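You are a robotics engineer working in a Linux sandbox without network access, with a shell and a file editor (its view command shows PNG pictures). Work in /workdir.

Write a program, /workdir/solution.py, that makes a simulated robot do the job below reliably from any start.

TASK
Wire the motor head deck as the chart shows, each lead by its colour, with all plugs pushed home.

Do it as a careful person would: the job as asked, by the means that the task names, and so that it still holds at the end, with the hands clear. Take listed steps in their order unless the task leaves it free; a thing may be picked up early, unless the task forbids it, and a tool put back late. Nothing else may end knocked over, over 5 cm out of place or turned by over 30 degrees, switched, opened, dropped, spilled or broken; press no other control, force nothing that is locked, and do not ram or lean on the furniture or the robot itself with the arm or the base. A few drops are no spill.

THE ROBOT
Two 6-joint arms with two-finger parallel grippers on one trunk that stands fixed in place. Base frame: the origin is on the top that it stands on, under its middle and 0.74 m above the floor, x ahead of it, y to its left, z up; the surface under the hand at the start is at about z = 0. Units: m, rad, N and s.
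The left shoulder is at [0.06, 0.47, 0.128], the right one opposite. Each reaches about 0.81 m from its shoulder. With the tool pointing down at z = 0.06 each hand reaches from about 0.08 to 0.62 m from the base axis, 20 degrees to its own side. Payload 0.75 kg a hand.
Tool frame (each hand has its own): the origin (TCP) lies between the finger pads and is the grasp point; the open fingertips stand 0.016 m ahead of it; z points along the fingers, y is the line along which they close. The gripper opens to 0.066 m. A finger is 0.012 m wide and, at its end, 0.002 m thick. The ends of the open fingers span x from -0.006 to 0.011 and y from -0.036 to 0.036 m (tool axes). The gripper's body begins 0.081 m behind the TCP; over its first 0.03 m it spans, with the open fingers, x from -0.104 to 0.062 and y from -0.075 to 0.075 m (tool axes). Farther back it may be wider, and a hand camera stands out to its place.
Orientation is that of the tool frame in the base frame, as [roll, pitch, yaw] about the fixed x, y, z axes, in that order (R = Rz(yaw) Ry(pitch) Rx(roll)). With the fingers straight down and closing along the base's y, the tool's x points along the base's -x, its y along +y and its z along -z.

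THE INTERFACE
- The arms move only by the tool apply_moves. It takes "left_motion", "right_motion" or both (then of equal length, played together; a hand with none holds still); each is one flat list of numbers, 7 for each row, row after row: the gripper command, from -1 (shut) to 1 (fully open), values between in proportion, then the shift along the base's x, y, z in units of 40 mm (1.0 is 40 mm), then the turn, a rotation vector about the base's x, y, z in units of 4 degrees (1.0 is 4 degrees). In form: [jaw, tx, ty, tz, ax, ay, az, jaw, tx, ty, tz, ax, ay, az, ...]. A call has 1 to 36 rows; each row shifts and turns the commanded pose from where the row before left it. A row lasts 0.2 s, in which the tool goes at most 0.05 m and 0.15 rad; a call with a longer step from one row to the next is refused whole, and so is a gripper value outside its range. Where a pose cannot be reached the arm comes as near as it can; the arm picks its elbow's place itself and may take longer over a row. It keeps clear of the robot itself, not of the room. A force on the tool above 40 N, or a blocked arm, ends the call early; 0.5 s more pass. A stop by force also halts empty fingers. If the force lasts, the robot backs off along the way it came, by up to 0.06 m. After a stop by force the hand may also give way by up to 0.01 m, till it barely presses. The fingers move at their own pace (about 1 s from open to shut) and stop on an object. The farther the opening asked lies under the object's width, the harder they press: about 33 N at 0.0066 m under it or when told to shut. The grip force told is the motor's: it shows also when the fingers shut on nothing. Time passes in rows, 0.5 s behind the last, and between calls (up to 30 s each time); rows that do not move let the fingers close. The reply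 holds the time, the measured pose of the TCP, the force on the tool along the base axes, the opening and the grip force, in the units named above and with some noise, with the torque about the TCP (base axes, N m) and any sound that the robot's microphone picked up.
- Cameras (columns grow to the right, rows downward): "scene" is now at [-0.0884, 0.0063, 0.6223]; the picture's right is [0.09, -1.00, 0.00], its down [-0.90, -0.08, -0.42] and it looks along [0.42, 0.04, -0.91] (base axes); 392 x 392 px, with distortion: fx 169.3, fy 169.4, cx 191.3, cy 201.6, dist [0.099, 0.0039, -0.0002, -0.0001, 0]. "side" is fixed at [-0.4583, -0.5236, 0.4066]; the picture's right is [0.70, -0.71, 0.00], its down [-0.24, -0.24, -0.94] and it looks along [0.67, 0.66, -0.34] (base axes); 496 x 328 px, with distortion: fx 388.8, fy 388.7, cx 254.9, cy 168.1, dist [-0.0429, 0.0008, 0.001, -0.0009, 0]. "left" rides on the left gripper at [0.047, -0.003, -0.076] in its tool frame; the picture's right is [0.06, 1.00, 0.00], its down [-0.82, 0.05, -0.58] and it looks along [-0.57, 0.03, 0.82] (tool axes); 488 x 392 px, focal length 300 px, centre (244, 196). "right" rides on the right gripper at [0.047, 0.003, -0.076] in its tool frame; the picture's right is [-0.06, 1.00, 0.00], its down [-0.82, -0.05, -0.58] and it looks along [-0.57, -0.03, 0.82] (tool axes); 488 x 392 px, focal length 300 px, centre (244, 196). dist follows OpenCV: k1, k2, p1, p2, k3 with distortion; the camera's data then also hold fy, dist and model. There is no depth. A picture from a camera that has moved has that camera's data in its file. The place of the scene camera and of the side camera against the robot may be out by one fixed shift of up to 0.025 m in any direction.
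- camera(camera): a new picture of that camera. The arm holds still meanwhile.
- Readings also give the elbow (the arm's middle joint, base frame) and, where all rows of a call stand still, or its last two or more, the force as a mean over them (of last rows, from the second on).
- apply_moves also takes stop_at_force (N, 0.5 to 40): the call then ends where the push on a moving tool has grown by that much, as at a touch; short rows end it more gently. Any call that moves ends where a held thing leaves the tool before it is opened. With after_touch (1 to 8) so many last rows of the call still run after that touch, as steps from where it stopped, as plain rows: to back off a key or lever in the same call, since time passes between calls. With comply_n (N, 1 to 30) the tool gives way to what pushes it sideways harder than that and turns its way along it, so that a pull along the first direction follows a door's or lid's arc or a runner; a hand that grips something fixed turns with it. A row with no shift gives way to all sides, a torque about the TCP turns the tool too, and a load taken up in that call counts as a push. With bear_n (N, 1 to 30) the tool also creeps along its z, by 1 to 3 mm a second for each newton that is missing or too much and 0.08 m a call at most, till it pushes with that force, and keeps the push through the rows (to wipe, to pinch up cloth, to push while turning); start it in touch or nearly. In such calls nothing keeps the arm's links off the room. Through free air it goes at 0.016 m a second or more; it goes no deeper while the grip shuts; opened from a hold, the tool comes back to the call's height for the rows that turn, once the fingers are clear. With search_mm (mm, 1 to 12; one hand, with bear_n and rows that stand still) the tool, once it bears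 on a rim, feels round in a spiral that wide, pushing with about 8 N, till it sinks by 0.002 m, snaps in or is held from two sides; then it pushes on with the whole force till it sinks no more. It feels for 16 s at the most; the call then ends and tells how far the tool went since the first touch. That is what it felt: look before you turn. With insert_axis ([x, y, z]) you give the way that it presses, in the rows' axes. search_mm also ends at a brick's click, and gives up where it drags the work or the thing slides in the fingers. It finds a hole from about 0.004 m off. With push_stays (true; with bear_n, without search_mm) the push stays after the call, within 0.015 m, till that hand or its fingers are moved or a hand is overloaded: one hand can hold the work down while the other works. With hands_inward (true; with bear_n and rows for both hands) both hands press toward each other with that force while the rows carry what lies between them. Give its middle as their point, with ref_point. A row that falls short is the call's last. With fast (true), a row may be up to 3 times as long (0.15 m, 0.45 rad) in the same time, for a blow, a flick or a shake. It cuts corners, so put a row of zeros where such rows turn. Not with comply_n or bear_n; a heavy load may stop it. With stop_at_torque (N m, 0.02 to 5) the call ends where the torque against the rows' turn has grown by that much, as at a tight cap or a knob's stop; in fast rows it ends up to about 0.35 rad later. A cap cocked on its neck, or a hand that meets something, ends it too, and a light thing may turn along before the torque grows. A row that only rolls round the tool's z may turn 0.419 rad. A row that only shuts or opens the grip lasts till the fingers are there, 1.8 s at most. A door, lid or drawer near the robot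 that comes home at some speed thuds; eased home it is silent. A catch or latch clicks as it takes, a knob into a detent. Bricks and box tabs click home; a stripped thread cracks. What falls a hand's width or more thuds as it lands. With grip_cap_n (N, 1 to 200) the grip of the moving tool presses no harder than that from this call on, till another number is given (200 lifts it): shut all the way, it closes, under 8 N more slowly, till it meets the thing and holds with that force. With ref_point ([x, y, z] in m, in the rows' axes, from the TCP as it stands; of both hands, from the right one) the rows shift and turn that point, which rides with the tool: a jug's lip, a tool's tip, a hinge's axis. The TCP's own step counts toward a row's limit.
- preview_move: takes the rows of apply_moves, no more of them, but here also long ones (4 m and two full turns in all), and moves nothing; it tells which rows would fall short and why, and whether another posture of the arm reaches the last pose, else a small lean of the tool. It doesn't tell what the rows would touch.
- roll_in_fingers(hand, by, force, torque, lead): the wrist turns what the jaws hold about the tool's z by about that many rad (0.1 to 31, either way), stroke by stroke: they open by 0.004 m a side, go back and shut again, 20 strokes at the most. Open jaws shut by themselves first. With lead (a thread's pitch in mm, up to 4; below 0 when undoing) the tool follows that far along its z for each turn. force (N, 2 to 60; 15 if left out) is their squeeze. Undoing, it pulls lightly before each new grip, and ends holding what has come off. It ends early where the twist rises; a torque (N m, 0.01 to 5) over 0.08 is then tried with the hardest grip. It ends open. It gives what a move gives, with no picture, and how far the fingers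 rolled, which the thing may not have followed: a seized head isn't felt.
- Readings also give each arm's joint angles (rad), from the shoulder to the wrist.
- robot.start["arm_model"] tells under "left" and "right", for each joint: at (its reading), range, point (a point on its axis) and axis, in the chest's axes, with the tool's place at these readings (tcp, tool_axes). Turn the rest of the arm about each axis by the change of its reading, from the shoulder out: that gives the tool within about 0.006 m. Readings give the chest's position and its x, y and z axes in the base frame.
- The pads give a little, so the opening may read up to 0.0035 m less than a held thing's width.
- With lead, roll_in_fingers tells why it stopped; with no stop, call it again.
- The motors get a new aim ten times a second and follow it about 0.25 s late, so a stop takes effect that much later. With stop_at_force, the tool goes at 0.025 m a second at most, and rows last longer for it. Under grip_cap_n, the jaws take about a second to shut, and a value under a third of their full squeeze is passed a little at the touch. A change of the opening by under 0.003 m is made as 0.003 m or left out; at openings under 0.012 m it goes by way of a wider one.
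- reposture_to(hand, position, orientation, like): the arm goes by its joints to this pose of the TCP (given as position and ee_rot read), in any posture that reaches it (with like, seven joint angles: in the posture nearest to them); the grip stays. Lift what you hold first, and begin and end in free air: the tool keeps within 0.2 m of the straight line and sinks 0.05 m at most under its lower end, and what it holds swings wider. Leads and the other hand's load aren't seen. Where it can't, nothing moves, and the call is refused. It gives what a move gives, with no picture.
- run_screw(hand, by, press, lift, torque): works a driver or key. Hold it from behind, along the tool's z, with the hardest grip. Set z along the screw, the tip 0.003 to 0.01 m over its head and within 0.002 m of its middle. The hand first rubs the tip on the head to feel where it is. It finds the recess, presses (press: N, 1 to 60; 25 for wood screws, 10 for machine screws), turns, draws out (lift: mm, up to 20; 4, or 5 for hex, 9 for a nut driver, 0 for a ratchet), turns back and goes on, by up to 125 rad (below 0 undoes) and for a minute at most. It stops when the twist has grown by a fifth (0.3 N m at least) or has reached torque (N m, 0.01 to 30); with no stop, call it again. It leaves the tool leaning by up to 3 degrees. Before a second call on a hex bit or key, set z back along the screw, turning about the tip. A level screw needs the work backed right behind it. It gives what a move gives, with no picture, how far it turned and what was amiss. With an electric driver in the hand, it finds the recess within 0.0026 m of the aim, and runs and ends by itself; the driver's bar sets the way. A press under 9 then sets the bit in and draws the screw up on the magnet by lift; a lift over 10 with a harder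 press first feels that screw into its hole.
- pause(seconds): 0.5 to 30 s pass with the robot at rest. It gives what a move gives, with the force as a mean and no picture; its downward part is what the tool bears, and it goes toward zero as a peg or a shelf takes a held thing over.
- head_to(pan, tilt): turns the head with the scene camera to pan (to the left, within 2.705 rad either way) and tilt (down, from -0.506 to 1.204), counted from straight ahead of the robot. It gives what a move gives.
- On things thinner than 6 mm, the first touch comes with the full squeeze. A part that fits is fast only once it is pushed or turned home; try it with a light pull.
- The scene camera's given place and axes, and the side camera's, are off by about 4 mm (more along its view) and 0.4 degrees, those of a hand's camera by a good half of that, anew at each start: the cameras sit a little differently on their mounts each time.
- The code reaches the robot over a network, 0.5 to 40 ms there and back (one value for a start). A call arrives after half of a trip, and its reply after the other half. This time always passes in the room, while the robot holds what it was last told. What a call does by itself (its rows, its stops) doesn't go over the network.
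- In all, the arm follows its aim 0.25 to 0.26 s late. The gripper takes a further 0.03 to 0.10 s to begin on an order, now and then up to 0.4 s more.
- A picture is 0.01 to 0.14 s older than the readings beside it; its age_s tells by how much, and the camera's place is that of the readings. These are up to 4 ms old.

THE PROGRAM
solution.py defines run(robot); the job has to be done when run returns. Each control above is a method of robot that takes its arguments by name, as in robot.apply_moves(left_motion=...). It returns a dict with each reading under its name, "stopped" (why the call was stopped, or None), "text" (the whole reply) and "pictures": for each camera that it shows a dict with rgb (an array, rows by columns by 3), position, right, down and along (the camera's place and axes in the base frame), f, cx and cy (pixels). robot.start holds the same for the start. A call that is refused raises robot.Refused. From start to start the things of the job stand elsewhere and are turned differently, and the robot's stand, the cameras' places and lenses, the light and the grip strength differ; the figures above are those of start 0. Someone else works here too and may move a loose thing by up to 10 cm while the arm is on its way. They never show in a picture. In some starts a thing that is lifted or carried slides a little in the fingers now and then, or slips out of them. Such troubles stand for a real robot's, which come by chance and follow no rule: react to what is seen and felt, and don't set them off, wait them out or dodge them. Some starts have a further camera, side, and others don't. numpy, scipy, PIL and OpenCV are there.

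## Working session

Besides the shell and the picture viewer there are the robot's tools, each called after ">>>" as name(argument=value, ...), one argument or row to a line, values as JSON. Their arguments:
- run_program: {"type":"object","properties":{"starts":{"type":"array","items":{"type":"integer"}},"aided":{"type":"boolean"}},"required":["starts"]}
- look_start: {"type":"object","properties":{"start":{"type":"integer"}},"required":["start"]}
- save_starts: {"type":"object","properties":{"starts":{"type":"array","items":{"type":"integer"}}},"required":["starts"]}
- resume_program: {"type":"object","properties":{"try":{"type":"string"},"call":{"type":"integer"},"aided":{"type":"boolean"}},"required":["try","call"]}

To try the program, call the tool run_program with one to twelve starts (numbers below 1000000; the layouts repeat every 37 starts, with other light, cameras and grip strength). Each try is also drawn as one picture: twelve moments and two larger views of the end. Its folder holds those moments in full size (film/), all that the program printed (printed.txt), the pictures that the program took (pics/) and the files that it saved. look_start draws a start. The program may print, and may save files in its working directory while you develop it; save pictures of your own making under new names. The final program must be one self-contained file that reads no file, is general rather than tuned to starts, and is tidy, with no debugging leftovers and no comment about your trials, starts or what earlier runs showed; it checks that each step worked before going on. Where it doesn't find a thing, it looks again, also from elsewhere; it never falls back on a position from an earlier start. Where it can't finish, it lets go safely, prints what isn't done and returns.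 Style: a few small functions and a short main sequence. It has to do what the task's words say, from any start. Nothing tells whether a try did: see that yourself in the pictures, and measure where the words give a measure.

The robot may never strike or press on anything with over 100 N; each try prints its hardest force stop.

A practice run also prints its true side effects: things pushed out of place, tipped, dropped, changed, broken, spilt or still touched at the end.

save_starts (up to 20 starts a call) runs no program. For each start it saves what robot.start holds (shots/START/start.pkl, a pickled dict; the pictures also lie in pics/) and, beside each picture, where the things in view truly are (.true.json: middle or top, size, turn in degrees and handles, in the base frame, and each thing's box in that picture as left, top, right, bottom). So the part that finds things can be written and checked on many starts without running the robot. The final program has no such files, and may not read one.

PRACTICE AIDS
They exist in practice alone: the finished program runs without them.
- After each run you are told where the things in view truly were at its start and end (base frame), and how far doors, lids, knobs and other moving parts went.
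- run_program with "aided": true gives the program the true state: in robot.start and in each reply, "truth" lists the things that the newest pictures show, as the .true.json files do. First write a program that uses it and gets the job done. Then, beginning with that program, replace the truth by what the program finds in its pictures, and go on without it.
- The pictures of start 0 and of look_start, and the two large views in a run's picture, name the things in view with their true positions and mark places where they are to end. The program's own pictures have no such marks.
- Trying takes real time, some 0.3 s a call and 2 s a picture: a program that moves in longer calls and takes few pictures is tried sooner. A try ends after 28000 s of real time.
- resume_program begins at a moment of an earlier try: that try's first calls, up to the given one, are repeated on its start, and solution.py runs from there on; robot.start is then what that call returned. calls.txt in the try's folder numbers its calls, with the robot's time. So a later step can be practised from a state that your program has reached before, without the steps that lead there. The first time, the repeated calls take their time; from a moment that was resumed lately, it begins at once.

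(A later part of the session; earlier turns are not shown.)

```bash
cd /workdir; cat src/a_kin.py src/b_arm.py src/c_deck.py
```

```text
"""Wires the motor head deck as its chart shows."""
import contextlib
import itertools

import cv2
import numpy as np
from scipy.optimize import least_squares
from scipy.spatial.transform import Rotation

X, Y, Z = np.eye(3)
MM = 0.001
DEG = np.pi / 180


# ---------------------------------------------------------------- frames and kinematics

def turn(vector):
    return cv2.Rodrigues(np.array(vector, float))[0]


def turn_of(matrix):
    return Rotation.from_matrix(matrix).as_rotvec()


def frame(axes=np.eye(3), origin=(0, 0, 0)):
    pose = np.eye(4)
    pose[:3, :3], pose[:3, 3] = axes, origin
    return pose


def carry(pose, points):
    return np.asarray(points) @ pose[:3, :3].T + pose[:3, 3]


def shifted(pose, by):
    return frame(pose[:3, :3], pose[:3, 3] + by)


def step_between(start, end):
    return np.r_[end[:3, 3] - start[:3, 3], turn_of(end[:3, :3] @ start[:3, :3].T)]


def unit(vector):
    return np.asarray(vector, float) / np.linalg.norm(vector)


def bearing(vector):
    return np.arctan2(vector[1], vector[0])


def level(angle):
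    return np.array([np.cos(angle), np.sin(angle), 0])


def heading_of(pose):
    return bearing(pose[:, 0])


def hand_pose(heading, lean, place, point=(0, 0, 0)):
    """Fingers down and tipped by lean toward the camera's side, which faces heading; the tool's point is at place."""
    axes = turn(heading * Z) @ np.diag([1, -1, -1]) @ turn(lean * Y)
    return frame(axes, place - axes @ point)


SHOULDER = np.array([0.06, 0.47, 0.128])
LINKS = np.array([[0, 0, 0], [0.05955, 0, 0.3], [0.2, 0, 0], [0.1, 0, 0], [0.1047, 0, 0], [0.095, 0, 0]])
FLANGE = turn(np.pi / 2 * Y)
LOWEST = np.array([-3.0, -1.78, 0.6, -1.5, 0.35, -3.05])
HIGHEST = np.array([3.0, 1.2, 3.0, 1.5, 2.17, 3.05])


def chain(q, side):
    """The tool's pose and its Jacobian at the joint angles q."""
    axes, place, screws = np.eye(3), SHOULDER * [1, side, 1], []
    for axis, angle, link in zip((-side * Z, Y, Y, -side * X, Y, -side * X), q - [0, 0, np.pi / 2, 0, 0, 0], LINKS):
        screws.append((axes @ axis, place))
        axes = axes @ turn(axis * angle)
        place = place + axes @ link
    spin, pivot = np.transpose(screws, (1, 0, 2))
    return frame(axes @ FLANGE, place), np.c_[np.cross(spin, place - pivot), spin].T


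def joints_for(pose, side):
    """Joint angles for a pose of the tool, with the forearm the right way up."""
    wrist = carry(pose, -LINKS[4:, 0].sum() * Z) - SHOULDER * [1, side, 1]
    upper, fore, span = np.linalg.norm(LINKS[1]), LINKS[2:4, 0].sum(), np.linalg.norm(wrist)
    swing, rise = np.arctan2(wrist[1], wrist[0]), np.arcsin(wrist[2] / span)
    shoulder = np.arctan2(LINKS[1, 2], LINKS[1, 0]) - rise - np.arccos(min(1, (upper**2 + span**2 - fore**2) / (2 * upper * span)))
    pitch = np.arccos(min(1, (fore**2 + span**2 - upper**2) / (2 * fore * span))) - rise
    m = (turn(swing * Z) @ turn(pitch * Y)).T @ pose[:3, :3] @ FLANGE.T
    s = 1 if m[2, 0] < 0 else -1
    return np.array([-side * swing, shoulder, pitch - shoulder + np.pi / 2, -side * np.arctan2(s * m[1, 0], -s * m[2, 0]),
                     s * np.arccos(np.clip(m[0, 0], -1, 1)), -side * np.arctan2(s * m[0, 1], s * m[0, 2])])


# ---------------------------------------------------------------- cameras and arms

OPEN, ROW = 0.066, np.repeat([0.04, 4 * DEG], 3)


class Trouble(Exception):
    """A step did not do what it should."""


class View:
    """A picture with the pose and the lens of its camera."""

    def __init__(self, picture, before=np.eye(4), after=np.eye(4)):
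        self.rgb = np.asarray(picture["rgb"])
        u, _, v = np.linalg.svd(np.c_[picture["right"], picture["down"], picture["along"]])
        self.given = frame(u @ v, picture["position"])
        self.pose = before @ self.given @ after
        self.focal, self.centre = picture["f"], np.array([picture["cx"], picture["cy"]]) - 0.5
        self.lens = np.array(picture.get("dist", np.zeros(5)), float)

    def project(self, points, pose=None):
        pose = self.pose if pose is None else pose
        seen = (points - pose[:3, 3]) @ pose[:3, :3]
        return seen[..., :2] / np.maximum(seen[..., 2:], MM) * self.focal + self.centre

    def on_level(self, pixels, height):
        flat = (np.array(pixels, float) - self.centre) / self.focal
        rays = cv2.undistortPoints(flat.reshape(-1, 1, 2), np.eye(3), self.lens)[:, 0]
        rays = np.c_[rays, np.ones(len(rays))] @ self.pose[:3, :3].T
        return self.pose[:3, 3] + rays * (height - self.pose[2, 3]) / np.minimum(rays[:, 2:], -1e-3)


class Arm:
    """One arm, driven in true poses: its readings are corrected by the calibration in self.errors."""
    STIFFNESS = np.array([150, 200, 210, 60, 100, 10])
    STICTION = np.array([5, 9, 8, 3.5, 3, 5]) * 1e-3
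    SLACK = np.array([1.2, 1.5, 1.5, 2.5, 2.5, 10]) * 1e-3
    WEIGHT, WEIGHT_AT = 7.5 * Z, -0.144 * Z

    def __init__(self, robot, name, side):
        self.robot, self.name, self.side = robot, name, side
        self.shoulder = SHOULDER * [1, side, 1]
        self.errors, self.drag, self.heard = np.zeros(12), np.zeros(6), ""
        self.read(robot.start)
        self.command, self.opening = self.reading, self.width
        self.nominal_mount = np.linalg.inv(self.reading) @ View(robot.start["pictures"][name]).pose
        self.retrim()

    def read(self, reply):
        self.reading = frame(Rotation.from_euler("xyz", reply[self.name + "_ee_rot"]).as_matrix(), reply[self.name + "_position"])
        self.width, self.force = reply[self.name + "_gripper_width"], np.array(reply[self.name + "_ft_force"])
        self.heard += reply.get("heard", "")
        rounded = np.delete(reply[self.name + "_joint angles"], 2)
        pose, jacobian = chain(rounded, self.side)
        self.q = rounded + np.clip(np.linalg.lstsq(jacobian, step_between(pose, self.reading))[0], -0.001, 0.001)

    def tool(self, q=None, errors=None):
        return chain((self.q if q is None else q) + (self.errors if errors is None else errors)[:6], self.side)[0]

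    def mount(self):
        return self.nominal_mount @ frame(turn(self.errors[6:9]), self.errors[9:])

    def joints(self, pose):
        return joints_for(pose, self.side) - self.errors[:6]

    def reaches(self, pose):
        q = self.joints(pose)
        return np.all((q > LOWEST) & (q < HIGHEST))

    def clears_itself(self, *poses):
        commands = [self.command, *(self.lead(self.joints(shifted(pose, 0.004 * unit(self.shoulder - pose[:3, 3])))) for pose in poses)]
        rows = [np.r_[-0.3, step_between(*pair) / ROW] for pair in zip(commands, commands[1:])]
        return "body" not in self.robot.preview_move(**{self.name + "_motion": np.ravel(rows).tolist()})["text"]

    def look(self):
        reply = self.robot.camera(camera=self.name)
        view = View(reply["pictures"][self.name], self.tool() @ np.linalg.inv(chain(self.q, self.side)[0]), np.linalg.inv(self.nominal_mount) @ self.mount())
        view.q = self.q
        view.tool, view.mount = self.tool(), self.mount()  # dev
        return view

    def play(self, commands=(), rest=0, **options):
        """Commands these poses one after the other, then rests; tells whether nothing stopped it."""
        jaw, rows = np.clip(self.opening / 0.033 - 1, -1, 1), []
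        for command in commands:
            step = step_between(self.command, command)
            count = int(max(np.linalg.norm(step[:3]) / 0.049, np.linalg.norm(step[3:]) / 0.148)) + 1
            rows += [np.r_[jaw, step / count / ROW]] * count
            self.command = command
        rows += [np.r_[jaw, np.zeros(6)]] * rest
        for first in range(0, len(rows), 36):
            reply = self.robot.apply_moves(**{self.name + "_motion": np.ravel(rows[first:first + 36]).tolist()}, **options)
            self.read(reply)
            if reply["stopped"] or "out of reach" in reply["text"] or "bear_n" in options:
                self.command, self.drag = self.reading, np.zeros(6)
                self.retrim()
                return False
        return True

    def lead(self, q, push=np.zeros(3), point=np.zeros(3)):
        """The pose at which the soft joints must aim to stand at q against weight, friction and a push at the tool's point."""
        pose, jacobian = chain(q + self.errors[:6], self.side)
        load = sum(np.r_[force, np.cross(pose[:3, :3] @ at, force)] for force, at in ((self.WEIGHT, self.WEIGHT_AT), (push, point)))
        return chain(q + jacobian.T @ load / self.STIFFNESS + self.drag * self.STICTION, self.side)[0]

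    def retrim(self):
        """Takes note of how far the command lies from what the arm, in free air, should need."""
        pose = self.lead(self.q)
        self.trim = pose[:3, :3].T @ self.command[:3, :3], self.command[:3, 3] - pose[:3, 3]

    def way(self, poses, step):
        """Joint angles along straight ways of the tool through these poses."""
        way = [self.q]
        for pose in poses:
            q, goal = way[-1], self.joints(pose)
            start, end = (chain(angles, self.side)[0][:3, 3] for angles in (q, goal))
            count = int(max(np.linalg.norm(end - start) / step, np.abs(goal - q).max() / 0.13)) + 1
            for part in np.arange(1, count + 1) / count:
                between = frame(chain(q + (goal - q) * part, self.side)[0][:3, :3], start + (end - start) * part)
                way.append(np.minimum(joints_for(between, self.side), HIGHEST))
        return way

    def follow(self, way, *push, **options):
        commands = []
        for before, q in zip(way, way[1:]):
            self.drag = np.clip(self.drag + (q - before) / 0.001, -1, 1)
            commands.append(shifted(self.lead(q, *push) @ frame(self.trim[0]), self.trim[1]))
        return self.play(commands, **options)

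    def press(self, poses, force, point, step=0.03, **options):
        """Goes through the poses in touch with something, pushing with that force at the tool's point."""
        return self.follow(self.way(poses, step), force, point, **options)

    def move(self, *poses, step=0.035, way=None):
        """Goes through free air; if something stops the arm, it backs off along its way."""
        way = way or self.way(poses, step)
        if not self.follow(way):
            passed = way[:np.linalg.norm(way - self.q, axis=1).argmin() + 1]
            self.follow([self.q, *passed[::-1][:3]])
            raise Trouble(f"the {self.name} arm was stopped on its way")
        self.retrim()

    def settle(self, pose, point, within=MM, tries=3):
        """Moves in free air till the tool's point is that near its place."""
        self.move(pose, step=0.02)
        goal = self.joints(pose)
        for _ in range(tries):
            if np.linalg.norm(carry(self.tool(), point) - carry(pose, point)) > within:
                self.move(way=[self.q, np.where(abs(goal - self.q) > self.SLACK, goal, self.q)])

    def grip(self, opening, rest=1):
        self.opening = opening
        self.play(rest=rest)


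# ---------------------------------------------------------------- the deck

DISC_RADIUS, DISC_TOP = 0.148, 0.0142
BLOCKS = {"MAINS": np.array([[-60.4, 22.9, 0], [-22.9, 121.7, 40.3]]) * MM,
          "MOTOR": np.array([[11.2, 6.4, 0], [49.2, 106.4, 54.3]]) * MM,
          "SWITCH": np.array([[-120.3, -35.1, 0], [-82.9, 36.3, 44.4]]) * MM,
          "BOARD": np.array([[-51.9, -109.0, 0], [35.2, -33.8, 40.4]]) * MM}
MOTOR_BODY = np.array([[45, -5, 0], [120, 70, 70]]) * MM
SOCKETS = {f"{block} {name}": np.r_[BLOCKS[block][:, :2].mean(0) + np.array([x, y]) * MM, BLOCKS[block][1, 2]]
           for block, name, x, y in [("MAINS", "L", 0, 32), ("MAINS", "N", 0, 0), ("MAINS", "E", 0, -32),
                                     ("MOTOR", "E", 0, 32), ("MOTOR", "A", 0, 0), ("MOTOR", "B", 0, -32),
                                     ("SWITCH", "IN", 0, 17), ("SWITCH", "OUT", 0, -17), ("BOARD", "A", 23, 17),
                                     ("BOARD", "B", 23, -17), ("BOARD", "L", -23, 17), ("BOARD", "N", -23, -17)]}
CORNERS = np.array([[x, y, top] for (x0, y0, _), (x1, y1, top) in BLOCKS.values() for x, y in ((x0, y0), (x1, y1))])
OPEN_FINGERS = [np.array([(0, 158), (140, 116), (156, 120), (160, 166), (80, 392), (0, 392)]),
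                np.array([(488, 158), (346, 116), (330, 120), (326, 166), (400, 392), (488, 392)])]
RED, GREEN, LIGHT, DARK, RING = range(5)


def sample(image, pixels, how=cv2.INTER_LINEAR):
    return cv2.remap(image, pixels[..., 0].astype("f4"), pixels[..., 1].astype("f4"), how, borderValue=0)


def deck_edges():
    """Points on the deck's edges, each with its direction, its kind of contrast and the normals of its two faces."""
    edges = []
    for block, kind in (("SWITCH", RED), ("BOARD", GREEN), ("MAINS", LIGHT)):
        (x0, y0, _), (x1, y1, top) = BLOCKS[block]
        corners, normals = np.array([(x0, y0, 0), (x1, y0, 0), (x1, y1, 0), (x0, y1, 0)]), [-Y, X, Y, -X]
        for i in range(4):
            a, b, high, low = corners[i], corners[(i + 1) % 4], top * Z, DISC_TOP * Z
            for start, end, face, count in ((a + high, b + high, Z, 12), (b + low, a + low, -Z, 6), (b + high, b + low, normals[(i + 1) % 4], 4)):
                edges += [(start + (end - start) * (k + 0.5) / count, end - start, kind, face, normals[i]) for k in range(count)]
    edges += [(level(a) * DISC_RADIUS + DISC_TOP * Z, level(a + np.pi / 2), DARK, Z, level(a)) for a in np.arange(90) * 4 * DEG]
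    for name, place in SOCKETS.items():
        radius, kind = (2.2 * MM, DARK) if name.startswith("MAINS") else (2.6 * MM, RING)
        edges += [(place + level(a) * radius, level(a + np.pi / 2), kind, Z, -Z) for a in np.arange(8) * 45 * DEG]
    points, along, kinds, face, other = map(np.array, zip(*edges))
    return points, along / np.linalg.norm(along, axis=1)[:, None], kinds, face, other


EDGES = deck_edges()


def hidden(points, eye):
    """Which points of the deck its blocks hide from the eye."""
    covered = np.zeros(len(points), bool)
    for low, high in [*BLOCKS.values(), MOTOR_BODY]:
        a, b = (low + MM - points) / (eye - points + 1e-9), (high - MM - points) / (eye - points + 1e-9)
        covered |= np.maximum(np.minimum(a, b).max(1), 0) < np.maximum(a, b).min(1)
    return covered


def outline(view, camera):
    """The deck's outline points that this camera pose (deck axes) shows: points, kinds, pixels and inward normals."""
    points, along, kinds, face, other = EDGES
    to_eye = camera[:3, 3] - points
    front = (face * to_eye).sum(1) > 0
    keep = (front != ((other * to_eye).sum(1) > 0)) & (to_eye @ camera[:3, 2] < -0.03) & ~hidden(points, camera[:3, 3])
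    pixels = view.project(points[keep], camera)
    tangent = view.project((points + along * MM)[keep], camera) - pixels
    tangent *= np.where(front[keep], 1, -1)[:, None] / (np.linalg.norm(tangent, axis=1)[:, None] + 1e-9)
    return points[keep], kinds[keep], pixels, tangent[:, ::-1] * [1, -1]


def contrasts(rgb):
    r, g, b = cv2.split(rgb.astype("f4"))
    light = np.log((r + g + b) / 3 + 25)
    return [2 * (r - g) / (r + g + 40), 3 * (g - r) / (r + g + 40), 0.8 * light, -0.8 * light, 1.5 * light]


def free_part(view):
    free = cv2.fillPoly(np.ones(view.rgb.shape[:2], "f4"), OPEN_FINGERS, 0)
    return cv2.erode(free, np.ones((5, 5)), borderValue=0)


def nudged(pose, step):
    return frame(turn(step[:3]) @ pose[:3, :3], pose[:3, 3] + step[3:])


def coarse_cameras(view, camera, layers, free):
    """Camera poses near the given one, at which the deck's outline lies best on the picture's edges."""
    slopes = [[cv2.Sobel(cv2.GaussianBlur(layer, (0, 0), 2.5), -1, *way, scale=1.5) * free for way in ((1, 0), (0, 1))] for layer in layers[:RING]]
    shifts, found = np.array(list(itertools.product(range(-48, 49, 4), repeat=2))), []
    for roll, ahead in itertools.product(np.arange(-6, 7, 3) * DEG, (-0.01, 0, 0.01)):
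        trial = camera @ frame(turn(roll * Z), ahead * Z)
        _, kinds, pixels, normals = outline(view, trial)
        score = np.zeros(len(shifts))
        for kind in set(kinds) - {RING}:
            at, normal = pixels[kinds == kind, None] + shifts, normals[kinds == kind]
            score += np.tanh(sample(slopes[kind][0], at) * normal[:, :1] + sample(slopes[kind][1], at) * normal[:, 1:]).sum(0)
        right, down = shifts[score.argmax()] / 330
        found.append((score.max(), trial @ frame(turn([down, -right, 0]))))
    return [pose for _, pose in sorted(found, key=lambda item: -item[0])[:3]]


def edge_offsets(layers, free, kinds, pixels, normals, spread):
    """How far along its normal each outline point finds its edge, and how clearly."""
    steps = np.arange(-3 * spread - 2, 3 * spread + 2.1, 0.5)
    at = pixels[:, None] + steps[:, None] * normals[:, None]
    strength = np.zeros(at.shape[:2])
    for kind in set(kinds):
        line = sample(layers[kind], at[kinds == kind])
        if kind != RING:
            strength[kinds == kind, 2:-2] = line[:, 4:] - line[:, :-4]
        elif spread <= 2:
            strength[kinds == kind, 3:-3] = line[:, 3:-3] - np.maximum(line[:, 6:], line[:, :-6])
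    strength = (np.maximum(strength, 0) * sample(free, at, cv2.INTER_NEAREST)) ** 4
    weight = strength / (0.15**4 + strength.max(1, keepdims=True)) * np.exp(-0.5 * (steps / spread) ** 2)
    total = weight.sum(1) + 1e-9
    return weight @ steps / total, total / (total + 0.5)


def fit_camera(view, camera, layers, free, doubt, spreads=(6, 4, 4, 3, 2, 2, 1.5, 1.5, 1, 1, 1)):
    """Pulls the camera's pose till the deck's outline lies on the edges; also gives how many points agree."""
    moved = np.zeros(6)
    for spread in spreads:
        points, kinds, pixels, normals = outline(view, camera)
        offsets, clear = edge_offsets(layers, free, kinds, pixels, normals, spread)
        slope = np.array([((view.project(points, nudged(camera, d)) - pixels) * normals).sum(1) for d in np.eye(6) * 1e-5]).T / 1e-5
        weight = 2 * clear / (spread**2 + (1.5 * offsets) ** 2)
        step = np.linalg.solve(slope.T * weight @ slope + np.diag(doubt**-2), slope.T * weight @ offsets - moved / doubt**2)
        camera, moved = nudged(camera, step), moved + step
    return (clear / (1 + 2 * offsets**2)).sum(), camera


def track_deck(view, deck):
    """The camera's pose in the deck's axes, from an open hand's picture, and how many outline points agree."""
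    layers, free = contrasts(view.rgb), free_part(view)
    sharp = [cv2.GaussianBlur(layer, (0, 0), 0.7) for layer in layers]
    starts = coarse_cameras(view, np.linalg.inv(deck) @ view.pose, layers, free)
    return max((fit_camera(view, start, sharp, free, np.repeat([0.07, 0.012], 3)) for start in starts), key=lambda fit: fit[0])


def patches(view, mask):
    """Middle and area, on the level of the blocks' tops, of each solid patch of the mask."""
    size = 2 * int(0.005 * view.focal / view.pose[2, 3] + 0.5) + 1
    mask = cv2.morphologyEx(cv2.morphologyEx(mask.astype("u1"), cv2.MORPH_OPEN, np.ones((2, 2))), cv2.MORPH_CLOSE, np.ones((3, 3)))
    found = []
    for contour in cv2.findContours(cv2.morphologyEx(mask, cv2.MORPH_OPEN, np.ones((size, size))), cv2.RETR_EXTERNAL, cv2.CHAIN_APPROX_NONE)[0]:
        moments = cv2.moments(cv2.convexHull(view.on_level(contour[:, 0], 0.035)[:, :2].astype("f4")))
        if moments["m00"] > 5e-4:
            found.append((np.array([moments["m10"], moments["m01"], 0]) / moments["m00"], moments["m00"]))
    return found


def rough_deck(view):
    """The deck's pose from its red and its green block, or None."""
    red, green = contrasts(cv2.GaussianBlur(view.rgb, (0, 0), 0.7))[:2]
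    switch, board = (BLOCKS[name].mean(0) * [1, 1, 0] for name in ("SWITCH", "BOARD"))
    best, deck = 12, None
    for (a, area_a), (b, area_b) in itertools.product(patches(view, red > 0.55), patches(view, (green > 0.3) & (view.rgb[..., 1] > view.rgb[..., 2]))):
        misfit = ((np.linalg.norm(b - a) - np.linalg.norm(board - switch)) / 0.01) ** 2 + (np.log([area_a / 0.0028, area_b / 0.0065]) ** 2).sum() / 0.15
        if misfit < best and np.linalg.norm(a) < 0.6:
            axes = turn((np.arctan2(*(b - a)[1::-1]) - np.arctan2(*(board - switch)[1::-1])) * Z)
            best, deck = misfit, frame(axes, (a + b) / 2 - axes @ (switch + board) / 2)
    return deck
```

```bash
cd /workdir; cat src/d_cal.py src/d_room.py src/e_see.py
```

```text
# ---------------------------------------------------------------- calibration

def looking_pose(arm, eye, target, heading):
    """The tool's pose that points its camera from the eye at the target, drawn toward the shoulder till it is in reach."""
    for back in np.arange(0, 0.4, 0.02):
        place = eye + unit((SHOULDER * [1, arm.side, 1] - eye) * [1, 1, 0]) * back
        along = unit(target - place)
        right = unit(np.cross(along, level(heading)))
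        pose = frame(np.c_[right, np.cross(along, right), along], place) @ np.linalg.inv(arm.mount())
        if arm.reaches(pose):
            return pose
    raise Trouble("no place to look from")


def park(arm):
    arm.move(hand_pose(np.pi - arm.side * 45 * DEG, 0, np.array([0.22, 0.36 * arm.side, 0.24])))


def adjust(arms, deck, sightings):
    """Fits the arms' joint and camera errors and the deck's pose to all sightings of the deck."""
    doubt = np.r_[np.array([2, 2, 2, 4, 3, 4, 0.25, 0.25, 0.25]) * DEG, np.array([2, 2, 3]) * MM]

    def misfit(x):
        pose, rows = frame(turn(x[2] * Z), [x[0], x[1], 0]), [x[3:] / np.tile(doubt, len(arms))]
        for arm, view, camera in sightings:
            errors = x[3:].reshape(-1, 12)[arms.index(arm)]
            eye = arm.tool(view.q, errors) @ np.linalg.inv(chain(view.q, arm.side)[0]) @ view.given @ frame(turn(errors[6:9]), errors[9:])
            gap = carry(np.linalg.inv(eye) @ pose, CORNERS) - carry(np.linalg.inv(camera), CORNERS)
            rows.append((gap / [1.5 * MM, 1.5 * MM, 2 * MM]).ravel())
        return np.concatenate(rows)

    start = np.r_[deck[:2, 3], turn_of(deck[:3, :3])[2], np.ravel([arm.errors for arm in arms])]
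    x = least_squares(misfit, start, loss="soft_l1", f_scale=2, x_scale=0.01, ftol=1e-4).x
    for arm, errors in zip(arms, x[3:].reshape(-1, 12)):
        arm.errors = errors
    return frame(turn(x[2] * Z), [x[0], x[1], 0])


def find_deck(robot):
    for pan, tilt in ((0, 1.1), (0.3, 1.2), (-0.3, 1.2), (0, 0.8)):
        robot.head_to(pan=pan, tilt=tilt)
        deck = rough_deck(View(robot.camera(camera="scene")["pictures"]["scene"]))
        if deck is not None:
            return deck
    raise Trouble("the deck was not found")


def calibrate(arms, deck):
    """Each hand looks at the deck from several sides, which tells where the deck and the hands truly are."""
    sightings = []
    for arm in arms:
        seen = 0
        for swing, aside, height in ((90, 0.05, 0.3), (90, 0.17, 0.2), (135, 0.1, 0.24), (180, 0.06, 0.25), (45, 0.03, 0.24), (0, 0.13, 0.22), (-45, 0.08, 0.25), (-80, 0.08, 0.24)):
            heading, middle = np.pi - arm.side * swing * DEG, deck[:3, 3] + [-0.02, 0, 0.03]
            eye = np.maximum(middle + level(heading) * aside + height * Z, [0.1, -1, 0])
            arm.move(looking_pose(arm, eye, middle - level(heading) * 0.02, heading))
            view = arm.look()
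            guesses = [deck] if seen else [deck, rough_deck(view)]
            agree, camera = max((track_deck(view, guess) for guess in guesses if guess is not None), key=lambda fit: fit[0])
            note("calib", arm.name, round(agree), ((view.pose @ np.linalg.inv(camera))[:3, 3] - deck[:3, 3]) / MM)
            if agree > 70:
                sightings.append((arm, view, camera))
                deck, seen = adjust(arms, deck, sightings), seen + 1
        park(arm)
        if seen < 4:
            raise Trouble(f"the {arm.name} hand did not see the deck")
    return deck


# ---------------------------------------------------------------- room for the hands

PIN, BODY, CONE, THICK = np.array([14, 24, 9, 11]) * MM
CLAMPS = np.radians([60, -60, 140, -140])
# The chart's lean, the height of its drawing's middle, and the card's corners in the drawing's axes.
CHART_LEAN, CHART_HEIGHT, CARD = 59 * DEG, 0.11, np.array([[-0.128, -0.27], [0.19, 0.135]])
HAND = np.array([[x, side * y, z] for side in (-1, 0, 1) for x, y, z in (
    (-0.104, 0.035, -0.105), (-0.104, 0.035, -0.16), (-0.06, 0.04, -0.081), (0.062, 0.04, -0.081), (0.075, 0.04, -0.11),
    (-0.03, 0.075, -0.081), (0.03, 0.075, -0.081), (0.025, 0.03, -0.045), (-0.025, 0.03, -0.045))])


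class Deck:
    """The deck where it stands, the chart behind it, and which of its sockets have been filled."""

    def __init__(self, pose):
        self.pose, self.middle, self.chart, self.filled = pose, pose[:3, 3], None, {}
        self.sockets = {name: carry(pose, place) for name, place in SOCKETS.items()}

    def local(self, places):
        return carry(np.linalg.inv(self.pose), places)

    def rim(self, angle, beyond=0.0):
        return carry(self.pose, level(angle) * (DISC_RADIUS + beyond))

    def covers(self, places, margin=0.0):
        """Which places lie over the disc or over one of its clamps."""
        local = self.local(places)
        over = np.hypot(local[..., 0], local[..., 1]) < DISC_RADIUS + margin
        for angle in CLAMPS:
            over |= (abs(local @ level(angle) - DISC_RADIUS) < 0.02 + margin) & (abs(local @ level(angle + np.pi / 2)) < 0.011 + margin)
        return over

    def headroom(self, pose):
        """How far the hand's body stays above the bench, the wired deck and the robot's own parts."""
        places = carry(pose, HAND)
        x, y, z = self.local(places).T
        tops = [self.covers(places, 0.005) * 0.025, (np.hypot(places[:, 0] + 0.14 * z, places[:, 1]) < 0.05) * 0.6,
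                (np.hypot(places[:, 0] - SHOULDER[0], abs(places[:, 1]) - SHOULDER[1]) < 0.085) * 0.2]
        for (x0, y0, _), (x1, y1, top) in [*BLOCKS.values(), MOTOR_BODY]:
            tops.append(((x0 - 0.005 < x) & (x < x1 + 0.005) & (y0 - 0.005 < y) & (y < y1 + 0.005)) * (top + BODY))
        return (z - np.max(tops, axis=0)).min()

    def finger_room(self, pose, socket):
        """How far, up to a safe distance, the fingers stay from the other plugs' tops when they push one home from this pose."""
        tops = [carry(np.linalg.inv(pose), self.sockets[name] + (PIN + BODY + CONE) * Z) for name in self.filled if name != socket]
        return min([0.006] + [max(abs(x) - 0.018, abs(y) - 0.023) for x, y, _ in tops])

    def clears_chart(self, pose, margin=0.02):
        """Whether the hand's body stays in front of the chart, over it or beside it."""
        places = carry(pose, HAND)
        _, along, before = carry(np.linalg.inv(self.chart), places).T
        beside = (along < CARD[0, 1] - 2 * margin) | (along > CARD[1, 1] + 2 * margin)
        return np.all((before > margin) | beside | (places[:, 2] > carry(self.chart, CARD[1, 0] * X)[2] + 2 * margin))

    def suits(self, arm, *poses):
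        return all(arm.reaches(pose) and self.headroom(pose) > 0.002 and self.clears_chart(pose) for pose in poses)


def rise(arm, height):
    pose = arm.tool()
    if pose[2, 3] < height - 0.003:
        arm.move(shifted(pose, (height - pose[2, 3]) * Z))


def travel(arm, deck, pose, height):
    """Up to that height, over and down to the pose; round the front of the chart if that stands in the way."""
    up, over = (shifted(end, max(height - end[2, 3], 0) * Z) for end in (arm.tool(), pose))
    ways = []
    for farthest in (1, 0.35, 0.3, 0.25, 0.2, 0.15):
        stops = [arm.tool(), up, *(shifted(end, min(farthest - end[0, 3], 0) * X) for end in (up, over)), over, pose]
        way = arm.way([stop for last, stop in zip(stops, stops[1:-1]) if abs(stop - last).max() > 0.005] + [pose], 0.035)
        ways.append((sum(not deck.clears_chart(arm.tool(q)) for q in way), way))
        if not ways[-1][0]:
            break
    note("detour", [n for n, _ in ways]) if ways[0][0] else None
    arm.move(way=min(ways, key=lambda way: way[0])[1])


def make_way(arms, arm=None):
    """Parks every hand but this one at its own side."""
    for other in arms:
        if other is not arm and other.side * other.tool()[1, 3] < 0.3:
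            rise(other, 0.18)
            park(other)


# ---------------------------------------------------------------- seeing the leads

PAD, GRIP = np.array([-0.001, 0, 0.01]), 0.032
# Red over green, blue over green, and green, as logarithms relative to the bench top: in shade, in glare, and their spread.
TINTS = {"brown": [(0.55, -0.25, -1.25), (0.24, 0.01, -0.4), (0.09, 0.1, 0.26)], "black": [(-0.03, 0.08, -1.7), (-0.04, 0.14, -0.65), (0.09, 0.08, 0.22)],
         "blue": [(-0.55, 0.9, -0.9), (-0.3, 0.65, -0.3), (0.18, 0.18, 0.4)], "green": [(-1.05, -0.75, -0.3), (-0.75, -0.45, 0.15), (0.2, 0.18, 0.4)],
         "red": [(1.3, 0.1, -1.35), (0.7, 0.1, -0.5), (0.18, 0.13, 0.35)], "white": [(-0.04, 0.13, 0.12), (-0.06, 0.17, 0.35), (0.07, 0.065, 0.15)]}
BARE, ROUGHLY_BARE = [(0, 0, -0.3), (0, 0, 0), (0.08, 0.07, 0.3)], [(0, 0, -0.01), (0, 0, 0), (0.21, 0.3, 0.8)]
# Half the width along the length.
PLUG_SHAPE = [-BODY / 2 - CONE, -BODY / 2, 1e-5 - BODY / 2, BODY / 2, BODY / 2 + 1e-5], [2 * MM, 3.9 * MM, THICK / 2, THICK / 2, -MM]
CORD_SHAPE = [0], [1.8 * MM]


def tints(rgb):
    r, g, b = cv2.split(np.log(cv2.GaussianBlur(rgb.astype("f4"), (0, 0), 0.6) + 12))
    return np.dstack([r - g, b - g, g])


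def bench_tint(seen):
    return np.median(seen[seen[..., 2] >= np.median(seen[..., 2])], axis=0)


def likeness(relative, tint):
    shade, glare, spread = np.array(tint, "f4")
    away, line = (relative - shade) / spread, (glare - shade) / spread
    return np.exp(-0.5 * ((away - np.clip(away @ line / (line @ line), 0, 1)[..., None] * line) ** 2).sum(-1)).astype("f4")


def shades(seen, shown, size):
    """The bench top's tint behind each pixel, with its soft shadows but without what lies on it."""
    usual = bench_tint(seen[shown > 0] if shown.any() else seen)
    weight = cv2.erode(shown * likeness(seen - usual, ROUGHLY_BARE) ** 2, np.ones((5, 5)))
    return usual + cv2.GaussianBlur((seen - usual) * weight[..., None], (0, 0), size) / (cv2.GaussianBlur(weight, (0, 0), size)[..., None] + 0.05)


def flat_grid(along, across, cell):
    x, y = np.meshgrid(np.arange(-along, along + cell / 2, cell), np.arange(-across, across + cell / 2, cell))
    return np.dstack([x, y, 0 * x])


class BenchView:
    """An open hand's picture of the bench: where the bench shows, and what lies on it."""

    def __init__(self, view, deck):
        self.view, seen = view, tints(view.rgb)
        pixels = np.indices(seen.shape[1::-1]).T.reshape(-1, 2)
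        floor = view.on_level(pixels, 0)
        x, y, _ = deck.local(floor).T
        covered = deck.covers(floor, MM) | deck.covers(view.on_level(pixels, DISC_TOP), MM)
        self.shown = free_part(view) * ~covered.reshape(seen.shape[:2])
        relative = seen - shades(seen, self.shown, 0.01 * view.focal / view.pose[2, 3])
        self.bare = likeness(relative, BARE)
        before_chart = ((x < 0.17) | (abs(y) > 0.33)).reshape(seen.shape[:2])
        likes = np.array([likeness(relative, tint) for tint in TINTS.values()])
        self.like = dict(zip(TINTS, np.minimum(1.3 * likes, 1) * (likes == likes.max(0)) * self.shown * before_chart))
        self.middle = view.on_level([view.centre], THICK / 2)[0]

    def at(self, image, pose, along, across, cell=MM):
        return sample(image, self.view.project(carry(pose, flat_grid(along, across, cell))))

    def clutter(self, pose, along, across, but=None):
        """How much of this patch is covered, but for the lead of that colour; what the picture does not show counts a little."""
        free = self.bare if but is None else self.bare + cv2.dilate(self.like[but], np.ones((5, 5)))
        return np.where(self.at(self.shown, pose, along, across) > 0.5, self.at(free, pose, along, across) < 0.2, 0.1).mean()

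    def match(self, colour, shape, length, centre, reach, headings, cell):
        """Scores and poses of the shape wherever it fits near the centre, the best first."""
        x, y, _ = np.moveaxis(flat_grid(length, 0.012, cell), 2, 0)
        mask, found = np.clip((np.interp(x, *shape) - abs(y)) / cell + 0.5, 0, 1).astype("f4"), []
        for heading in headings:
            pose = frame(turn(heading * Z), centre)
            patch = self.at(self.like[colour], pose, reach + length, reach + 0.012, cell)
            grain = (np.indices(patch.shape).sum(0) % 2 * 0.16).astype("f4")
            scores = cv2.matchTemplate(patch + grain, mask, cv2.TM_CCOEFF_NORMED)
            peaks = (scores > 0.5) & (scores == cv2.dilate(scores, np.ones((9, 9))))
            found += [(score, pose @ frame(origin=middle)) for score, middle in zip(scores[peaks], flat_grid(reach, reach, cell)[peaks])]
        return sorted((fit for fit in found if self.at(self.shown, fit[1], 0.016, 0.008, 0.008).all()), key=lambda fit: -fit[0])

    def plugs(self, colour, centre=None, reach=0.21):
        """The score and the pose, with x toward the pin, of each plug of this colour that lies near the centre."""
        plugs = []
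        for _, pose in self.match(colour, PLUG_SHAPE, 0.03, self.middle if centre is None else centre, reach, np.arange(24) * 15 * DEG, 1.5 * MM):
            if len(plugs) < 4 and all(np.any(abs(carry(np.linalg.inv(other), pose[:3, 3])) > [0.025, 0.009, 1]) for _, other in plugs):
                headings = heading_of(pose) + np.arange(-10, 11, 2) * DEG
                plugs += self.match(colour, PLUG_SHAPE, 0.03, pose[:3, 3], 3 * MM, np.r_[headings, headings + np.pi], 0.5 * MM)[:1]
        return [plug for plug in plugs if plug[0] > 0.68]

    def cords(self, colour, centre=None, reach=0.21):
        """The same for straight stretches of its cord."""
        centre = (self.middle if centre is None else centre) * [1, 1, 0] + 2 * MM * Z
        return self.match(colour, CORD_SHAPE, 0.015, centre, reach, np.arange(24) * 15 * DEG, MM)


def see_hole(view, place):
    """How clearly the picture shows a socket's hole near this place, and where."""
    radius = np.linalg.norm(flat_grid(3 * MM, 3 * MM, 0.2 * MM), axis=2) / MM
    ring = np.interp(radius, [1.7, 2.3, 2.8, 3.1], [-1, 1, 1, 0]).astype("f4")
    patch = sample(np.log(view.rgb.min(2).astype("f4") + 30), view.project(place + flat_grid(7 * MM, 7 * MM, 0.2 * MM)))
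    scores = np.nan_to_num(cv2.matchTemplate(patch, ring, cv2.TM_CCOEFF_NORMED, mask=(radius < 3).astype("f4")), posinf=0)
    return scores.max(), place + flat_grid(4 * MM, 4 * MM, 0.2 * MM).reshape(-1, 3)[scores.argmax()]


def held_pose(slant, tilt=0.0):
    """Pose in the tool's axes of a well-gripped plug's tip, x along the plug, when it slants from the fingers toward the camera."""
    axes = turn(tilt * X) @ turn((slant - np.pi / 2) * Y) @ np.diag([1, -1, -1])
    return frame(axes, PAD + axes[:, 0] * GRIP)


def slant_of(held):
    return np.arctan2(held[0, 0], held[2, 0])


def held_outline(half):
    """Weighted points on a held plug's silhouette, measured from its tip: its right, left, upper and lower edges in the picture."""
    def line(start, end, count, weight):
        return np.c_[np.linspace(start, end, count) * MM, np.full(count, weight / count)]

    right, left = (np.r_[line((-15.5, half * s, 4), (-17.5, half * s, 4), 3, 0.4), line((-6, 1.65 * s, 0), (-2, 1.65 * s, 0), 3, 0.6),
                         line((-42, 3.2 * s, 0), (-46.3, 2.5 * s, 0), 5, 0.7)] for s in (-1, 1))
    upper = np.r_[line((-14.3, -4, 5.2), (-14.3, -2.6, 5.2), 3, 0.75), line((-14.3, 4, 5.2), (-14.3, 2.6, 5.2), 3, 0.75),
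                  line((-0.3, -0.5, 1.2), (-0.3, 0.5, 1.2), 3, 1.2)]
    lower = np.r_[line((-38.3, -4.8, -3.5), (-38.3, 4.8, -3.5), 2, 0.8), line((-46.8, -2.1, -1.3), (-46.8, 2.1, -1.3), 2, 0.6)]
    return right, left, upper, lower


def silhouette_maps(views):
    """How clearly an edge runs through each pixel with bare bench to its right, left, above and below, in the pictures that show most of it."""
    seen = np.array([tints(view.rgb) for view in views])
    bare = likeness(seen - bench_tint(seen[:, 30:115, 190:300]), ROUGHLY_BARE)
    barest = cv2.GaussianBlur(bare.transpose(1, 2, 0), (0, 0), 1).argmax(2)
    share = cv2.GaussianBlur(np.eye(len(views), dtype="f4")[barest], (0, 0), 1.5).transpose(2, 0, 1)
    smooth, maps = cv2.GaussianBlur(sum(view.rgb * part[..., None] for view, part in zip(views, share)), (0, 0), 0.7), []
    for right, down in ((1, 0), (-1, 0), (0, -1), (0, 1)):
        slope = np.linalg.norm(cv2.Sobel(smooth, -1, abs(right), abs(down), scale=0.125), axis=2)
        peak = cv2.dilate(slope, np.ones((1 + 6 * abs(down), 1 + 6 * abs(right))))
        maps.append(slope / (peak + 5) * np.roll((bare * share).sum(0), (-3 * down, -3 * right), (0, 1)))
    return maps


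def see_held(views, camera, width):
    """How well a plug's silhouette fits between the fingers in these pictures, and its pose there."""
    def search(maps, near, usual, cell, reach):
        middle, axes = carry(near, -PIN * X), usual[:3, :3]
        ray = unit(middle - camera[:3, 3])
        steps = np.stack(np.meshgrid(*(np.arange(-n, n + 1) for n in reach)), -1).reshape(-1, 3) * cell * MM
        tips, facing = middle + steps @ [unit(np.cross(Y, ray)), Y, ray] + PIN * axes[:, 0], [1, 1, np.clip(4 * ray @ axes[:, 0], -1, 1)]
        score = sum(sample(edges, views[0].project(tips[:, None] + (part[:, :3] * facing) @ axes.T, camera)) @ part[:, 3] for edges, part in zip(maps, outline))
        score -= (((tips - usual[:3, 3]) @ axes / [0.01, 0.008, 0.006] + [0.15, 0, 0]) ** 2).sum(1)
        return score.max(), frame(axes, tips[score.argmax()])

    sharp, outline = silhouette_maps(views), held_outline(5.4 if width < 0.011 else 6.4)
    soft = [cv2.GaussianBlur(edges, (0, 0), 1.3) * 1.5 for edges in sharp]
    rough = sorted((search(soft, usual, usual, (0.7, 0.7, 2), (14, 4, 4)) for usual in map(held_pose, np.arange(4, 110, 5) * DEG)), key=lambda fit: -fit[0])
    score, held = max((search(sharp, held, held_pose(slant_of(held) + more * DEG, tilt * DEG), (0.25, 0.25, 0.8), (3, 3, 3))
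                       for _, held in rough[:3] for more in (-3, -1.5, 0, 1.5, 3) for tilt in (-4, -2, 0, 2, 4)), key=lambda fit: fit[0])
    return score, shifted(held, MM * unit((camera - held)[:3, 3]))
```

```bash
cd /workdir; cat src/f_pick.py
```

```text
# ---------------------------------------------------------------- taking up a plug

class Lead:
    """A lead, the two sockets that it joins, and where it was seen last."""
    SLACK = 0.16

    def __init__(self, colour, sockets, deck):
        self.colour, self.sockets, self.place, self.misses = colour, sockets, None, 0
        self.length = np.linalg.norm(deck.sockets[sockets[0]] - deck.sockets[sockets[1]]) + self.SLACK


def survey(arm, deck, place):
    """Looks down on the bench at that place, from as far back as keeps the hand off the chart."""
    poses = (looking_pose(arm, place * [1, 1, 0] + [-back, 0, 0.28], place * [1, 1, 0] + 0.02 * X, np.pi) for back in np.arange(0.03, 0.5, 0.02))
    arm.opening = OPEN
    travel(arm, deck, next(pose for pose in poses if deck.clears_chart(pose, 0.035)), 0.17)
    view = arm.look()
    keep(view=view.pose, tool=view.tool, tag="survey")
    return BenchView(view, deck)


def search_places(deck, arm):
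    near = deck.middle[1] + 0.19 * arm.side
    return [np.array([x, y, 0]) for x, y in ((0.33, near), (0.1, near - 0.03 * arm.side), (0.12, 0.28 * arm.side), (0.27, 0.33 * arm.side), (0.28, 0.46 * arm.side), (0.42, 0.36 * arm.side))]


def find_leads(arms, deck, leads):
    """Notes where each lead lies: at its clearest plug, or else at its clearest stretch of cord."""
    benches = []
    for arm in arms:
        make_way(arms, arm)
        benches += [survey(arm, deck, place) for place in search_places(deck, arm)]
    for lead in leads:
        found = [fit for bench in benches for fit in bench.plugs(lead.colour)] or [fit for bench in benches for fit in bench.cords(lead.colour)]
        if found:
            lead.place = carry(max(found, key=lambda fit: fit[0])[1], -0.03 * X)


def pick_pose(arm, deck, plug, leans=(30, 22, 15, 8, 0, -10)):
    """The hand's pose with its fingertips on the bench on both sides of the lying plug, or None."""
    fingertips = np.array([[x, y, 0.016] for x in (-0.006, 0.006) for y in (-0.013, 0.013)])
    for twist, lean in itertools.product((0, 7, -7, 14, -14), leans):
        pose = hand_pose(heading_of(plug) + twist * DEG, lean * DEG, carry(plug, (PIN + BODY / 2 - GRIP) * X), PAD)
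        pose[2, 3] -= carry(pose, fingertips)[:, 2].min()
        free = not deck.covers(carry(pose, np.r_[fingertips, fingertips * [1.5, 1.2, 0]]), 2 * MM).any()
        if free and deck.suits(arm, pose, shifted(pose, 0.07 * Z)) and arm.clears_itself(*(shifted(pose, up * Z) for up in (0.15, 0.07, 0))):
            return pose


def crowding(bench, plug):
    return max(bench.clutter(plug @ frame(origin=[-0.006, y, 0]), 0.009, 0.003) for y in (-0.012, 0.012))


def find_loose(arm, deck, lead, benches, finder):
    """The pose of a plug or a stretch of cord that the hand can take, from the first of these pictures that shows one, or None."""
    for bench in benches:
        found = sorted(finder(bench, lead.colour)[:60], key=lambda fit: crowding(bench, fit[1]) - fit[0])
        note("survey", lead.colour, [(round(float(s), 2), (deck.local(p[:3, 3])[:2] / MM).round().tolist(), round(heading_of(p) / DEG), round(float(crowding(bench, p)), 2)) for s, p in found[:3]])
        for _, pose in found[lead.misses % 2:] + found[:1]:
            if crowding(bench, pose) < 0.5 and pick_pose(arm, deck, pose) is not None:
                return pose


def close_in(arm, deck, lead, thing, finder):
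    """Looks at the lying thing from close by till the hand hovers right over it; gives its pose and the pose to grip it in."""
    pose = pick_pose(arm, deck, thing)
    for _ in range(3):
        if pose is None:
            break
        travel(arm, deck, shifted(pose, 0.07 * Z), 0.15 if np.linalg.norm((arm.tool() - pose)[:2, 3]) > 0.05 else 0)
        view = arm.look()
        keep(view=view.pose, tool=view.tool, tag="hover", colour=lead.colour)
        near = finder(BenchView(view, deck), lead.colour, thing[:3, 3], 0.03)
        if not near:
            raise Trouble("it is no longer where it was")
        before, thing = thing, min(near, key=lambda fit: np.linalg.norm((fit[1] - thing)[:3] @ [0.05, 0, 0, 10]) - fit[0])[1]
        note(lead.colour, "hover", round(near[0][0], 2), (thing - before)[:2, 3] / MM, round(heading_of(thing) / DEG))
        pose = pick_pose(arm, deck, thing)
        if pose is not None and thing[:3, 0] @ before[:3, 0] > 0.95 and np.linalg.norm((thing - before)[:3, 3]) < 0.015:
            return thing, pose
    raise Trouble("the hand could not get over it")


def pinch(arm, pose, thinnest, thickest):
    """Sets the fingertips down at the pose and shuts them on a thing of that thickness."""
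    arm.opening = 0.021
    arm.settle(shifted(pose, 0.02 * Z), PAD, 1.5 * MM)
    arm.press([pose], -2 * Z, PAD, step=0.01)
    note("down", (arm.tool() - pose)[:3, 3] / MM @ pose[:3, :3], "lean", round(np.arcsin(pose[2, 0]) / DEG))
    if arm.tool()[2, 3] > pose[2, 3] + 0.005:
        raise Trouble("the fingers met something beside it")
    if arm.force[2] > 12:
        arm.press([arm.tool()], -2 * Z, PAD)
    arm.grip(0, 3)
    note("width", arm.width / MM)
    if not thinnest < arm.width < thickest:
        arm.grip(0.021)
        raise Trouble("the fingers did not get it alone")


def take(arm, deck, lead, plug):
    """Grips the lying plug and lifts it; gives its pose in the hand."""
    plug, pose = close_in(arm, deck, lead, plug, BenchView.plugs)
    pinch(arm, pose, 0.0085, 0.013)
    held = np.linalg.inv(arm.tool()) @ plug @ frame(origin=(PIN + BODY / 2) * X)
    rise(arm, 0.045)
    return frame(held_pose(slant_of(held))[:3, :3], held[:3, 3] * [1, 0, 1])


def shift_lead(arm, deck, lead, cord, spot):
    """Draws a lead whose plugs cannot be taken to a free spot, by its cord."""
    pinch(arm, close_in(arm, deck, lead, cord, BenchView.cords)[1], 0.001, 0.006)
    travel(arm, deck, frame(arm.tool()[:3, :3], spot + 0.095 * Z), 0.095)
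    lead.place = spot


def check_grip(arm):
    if arm.width < 0.008:
        raise Trouble("the plug slipped out of the fingers")


# ---------------------------------------------------------------- standing a plug up in the fingers

def swing_poses(deck, held, slant, angle):
    """The hand's poses that keep the pin's tip at the foot of the rim while the plug turns in the fingers to that slant."""
    foot, pad, now = deck.rim(angle, MM) + 0.002 * Z, carry(held, -GRIP * X), slant_of(held)
    return [hand_pose(heading_of(deck.pose) + angle + np.pi, (25 * DEG - b) / 3, foot, pad + GRIP * np.array([np.sin(b), 0, np.cos(b)]))
            for b in np.linspace(now, slant, int(abs(now - slant) / (7 * DEG)) + 2)]


class Lane:
    """The free bench on one side of the deck: angles at which the hand can work at the rim, and a spot for a lead's loose end."""

    def __init__(self, arm, deck, lead, socket):
        def cost(angle, beyond, along, across, pull):
            patch = frame(deck.pose[:3, :3] @ turn(angle * Z), deck.rim(angle, beyond))
            return self.bench.clutter(patch, along, across, lead.colour) + pull * np.linalg.norm((patch[:3, 3] - deck.sockets[socket])[:2])

        self.bench = survey(arm, deck, deck.middle + [0, 0.21 * arm.side, 0])
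        angles = np.radians([*range(72, 130, 7), 152, 160, 170]) * arm.side
        self.angles = sorted((angle for angle in angles if deck.suits(arm, *swing_poses(deck, held_pose(80 * DEG), 25 * DEG, angle))),
                             key=lambda angle: cost(angle, 0.022, 0.018, 0.01, 3))
        spots = [(angle, beyond) for angle in np.radians(range(85, 135, 5)) * arm.side for beyond in (0.08, 0.1, 0.12)
                 if np.linalg.norm((deck.rim(angle, beyond) - arm.shoulder)[:2]) > 0.21]
        self.spot = deck.rim(*min(spots, key=lambda spot: cost(*spot, 0.04, 0.03, 1)))
        note("lane", np.degrees(self.angles[:3]), deck.local(self.spot)[:2] / MM)


def turn_upright(arm, deck, held, slant, angle):
    """With a light grip, sets the pin against the deck's rim and swings the hand over it."""
    swing, inward = swing_poses(deck, held, slant, angle), unit(deck.middle - deck.rim(angle))
    start = shifted(swing[0], 0.002 * Z - 0.007 * inward)
    travel(arm, deck, shifted(start, 0.025 * Z - 0.005 * inward), 0.08)
    arm.settle(start, held[:3, 3], 1.5 * MM, 2)
    arm.play(rest=1, grip_cap_n=8)
    arm.press([swing[0], *swing], 3 * inward, held[:3, 3])
    note("swing", round(angle / DEG), (arm.tool() - swing[-1])[:3, 3] / MM @ turn(heading_of(swing[0]) * Z), arm.force)
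    arm.press([shifted(swing[-1], -0.008 * inward)], 0 * Z, PAD, grip_cap_n=200)


def measure_held(arm, deck, angle):
    """Looks at the held plug against the bench beside the deck; gives its pose in the hand."""
    views, usual = [], held_pose(30 * DEG)[:3, 3]
    for aside, beyond in ((-3.5, 0.022), (3.5, 0.04), (-7, 0.055), (8, 0.02)):
        pose = hand_pose(heading_of(deck.pose) + angle + np.pi, 0, deck.rim(angle + aside * DEG, beyond) + 0.035 * Z, usual)
        travel(arm, deck, pose, 0.14 if np.linalg.norm((arm.tool() - pose)[:2, 3]) > 0.07 else 0)
        check_grip(arm)
        views.append(arm.look())
        keep(view=views[-1].pose, tool=arm.tool(), mount=arm.mount(), tag="pivoted", colour=arm.colour, n=len(views))
        if len(views) > 1:
            score, held = see_held(views, arm.mount(), arm.width)
            note("held", round(score, 1), "slant", round(slant_of(held) / DEG), "slid", (carry(held, -GRIP * X) - PAD) @ held[:3, :3] / MM, true_held(arm, held))
            if score > (5, 4.5, 3.4)[len(views) - 2]:
                return held
    raise Trouble("the plug was not made out in the fingers")


def socket_poses(arm, deck, socket, held):
    """The hand's poses that stand the held plug on the socket, those that face the shoulder first."""
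    place = deck.sockets[socket]
    poses = [hand_pose(bearing(arm.shoulder - place) + aside * DEG, -slant_of(held), place, held[:3, 3]) for aside in sorted(range(-90, 91, 10), key=abs)]
    return [pose for pose in poses if deck.suits(arm, shifted(pose, -0.02 * Z), shifted(pose, 0.07 * Z))]


def best_slant(arm, deck, socket):
    for slant in np.arange(30, 56, 4) * DEG:
        if all(socket_poses(arm, deck, socket, held_pose(slant + change)) for change in (-5 * DEG, 0, 2 * DEG)):
            return slant
    raise Trouble(f"{socket} is out of the {arm.name} hand's reach")


def stand_up(arm, deck, socket, held, angles):
    """Turns the plug in the fingers till it can be stood on the socket; gives its pose in the hand."""
    slant = best_slant(arm, deck, socket)
    for attempt in range(4):
        if slant_of(held) < slant + 9 * DEG and socket_poses(arm, deck, socket, held):
            return held
        if not slant < slant_of(held) < 87 * DEG or attempt == 3:
            raise Trouble("the plug does not sit in the fingers as needed")
        turn_upright(arm, deck, held, slant, angles[attempt % len(angles)])
        held = measure_held(arm, deck, angles[attempt % len(angles)])
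```

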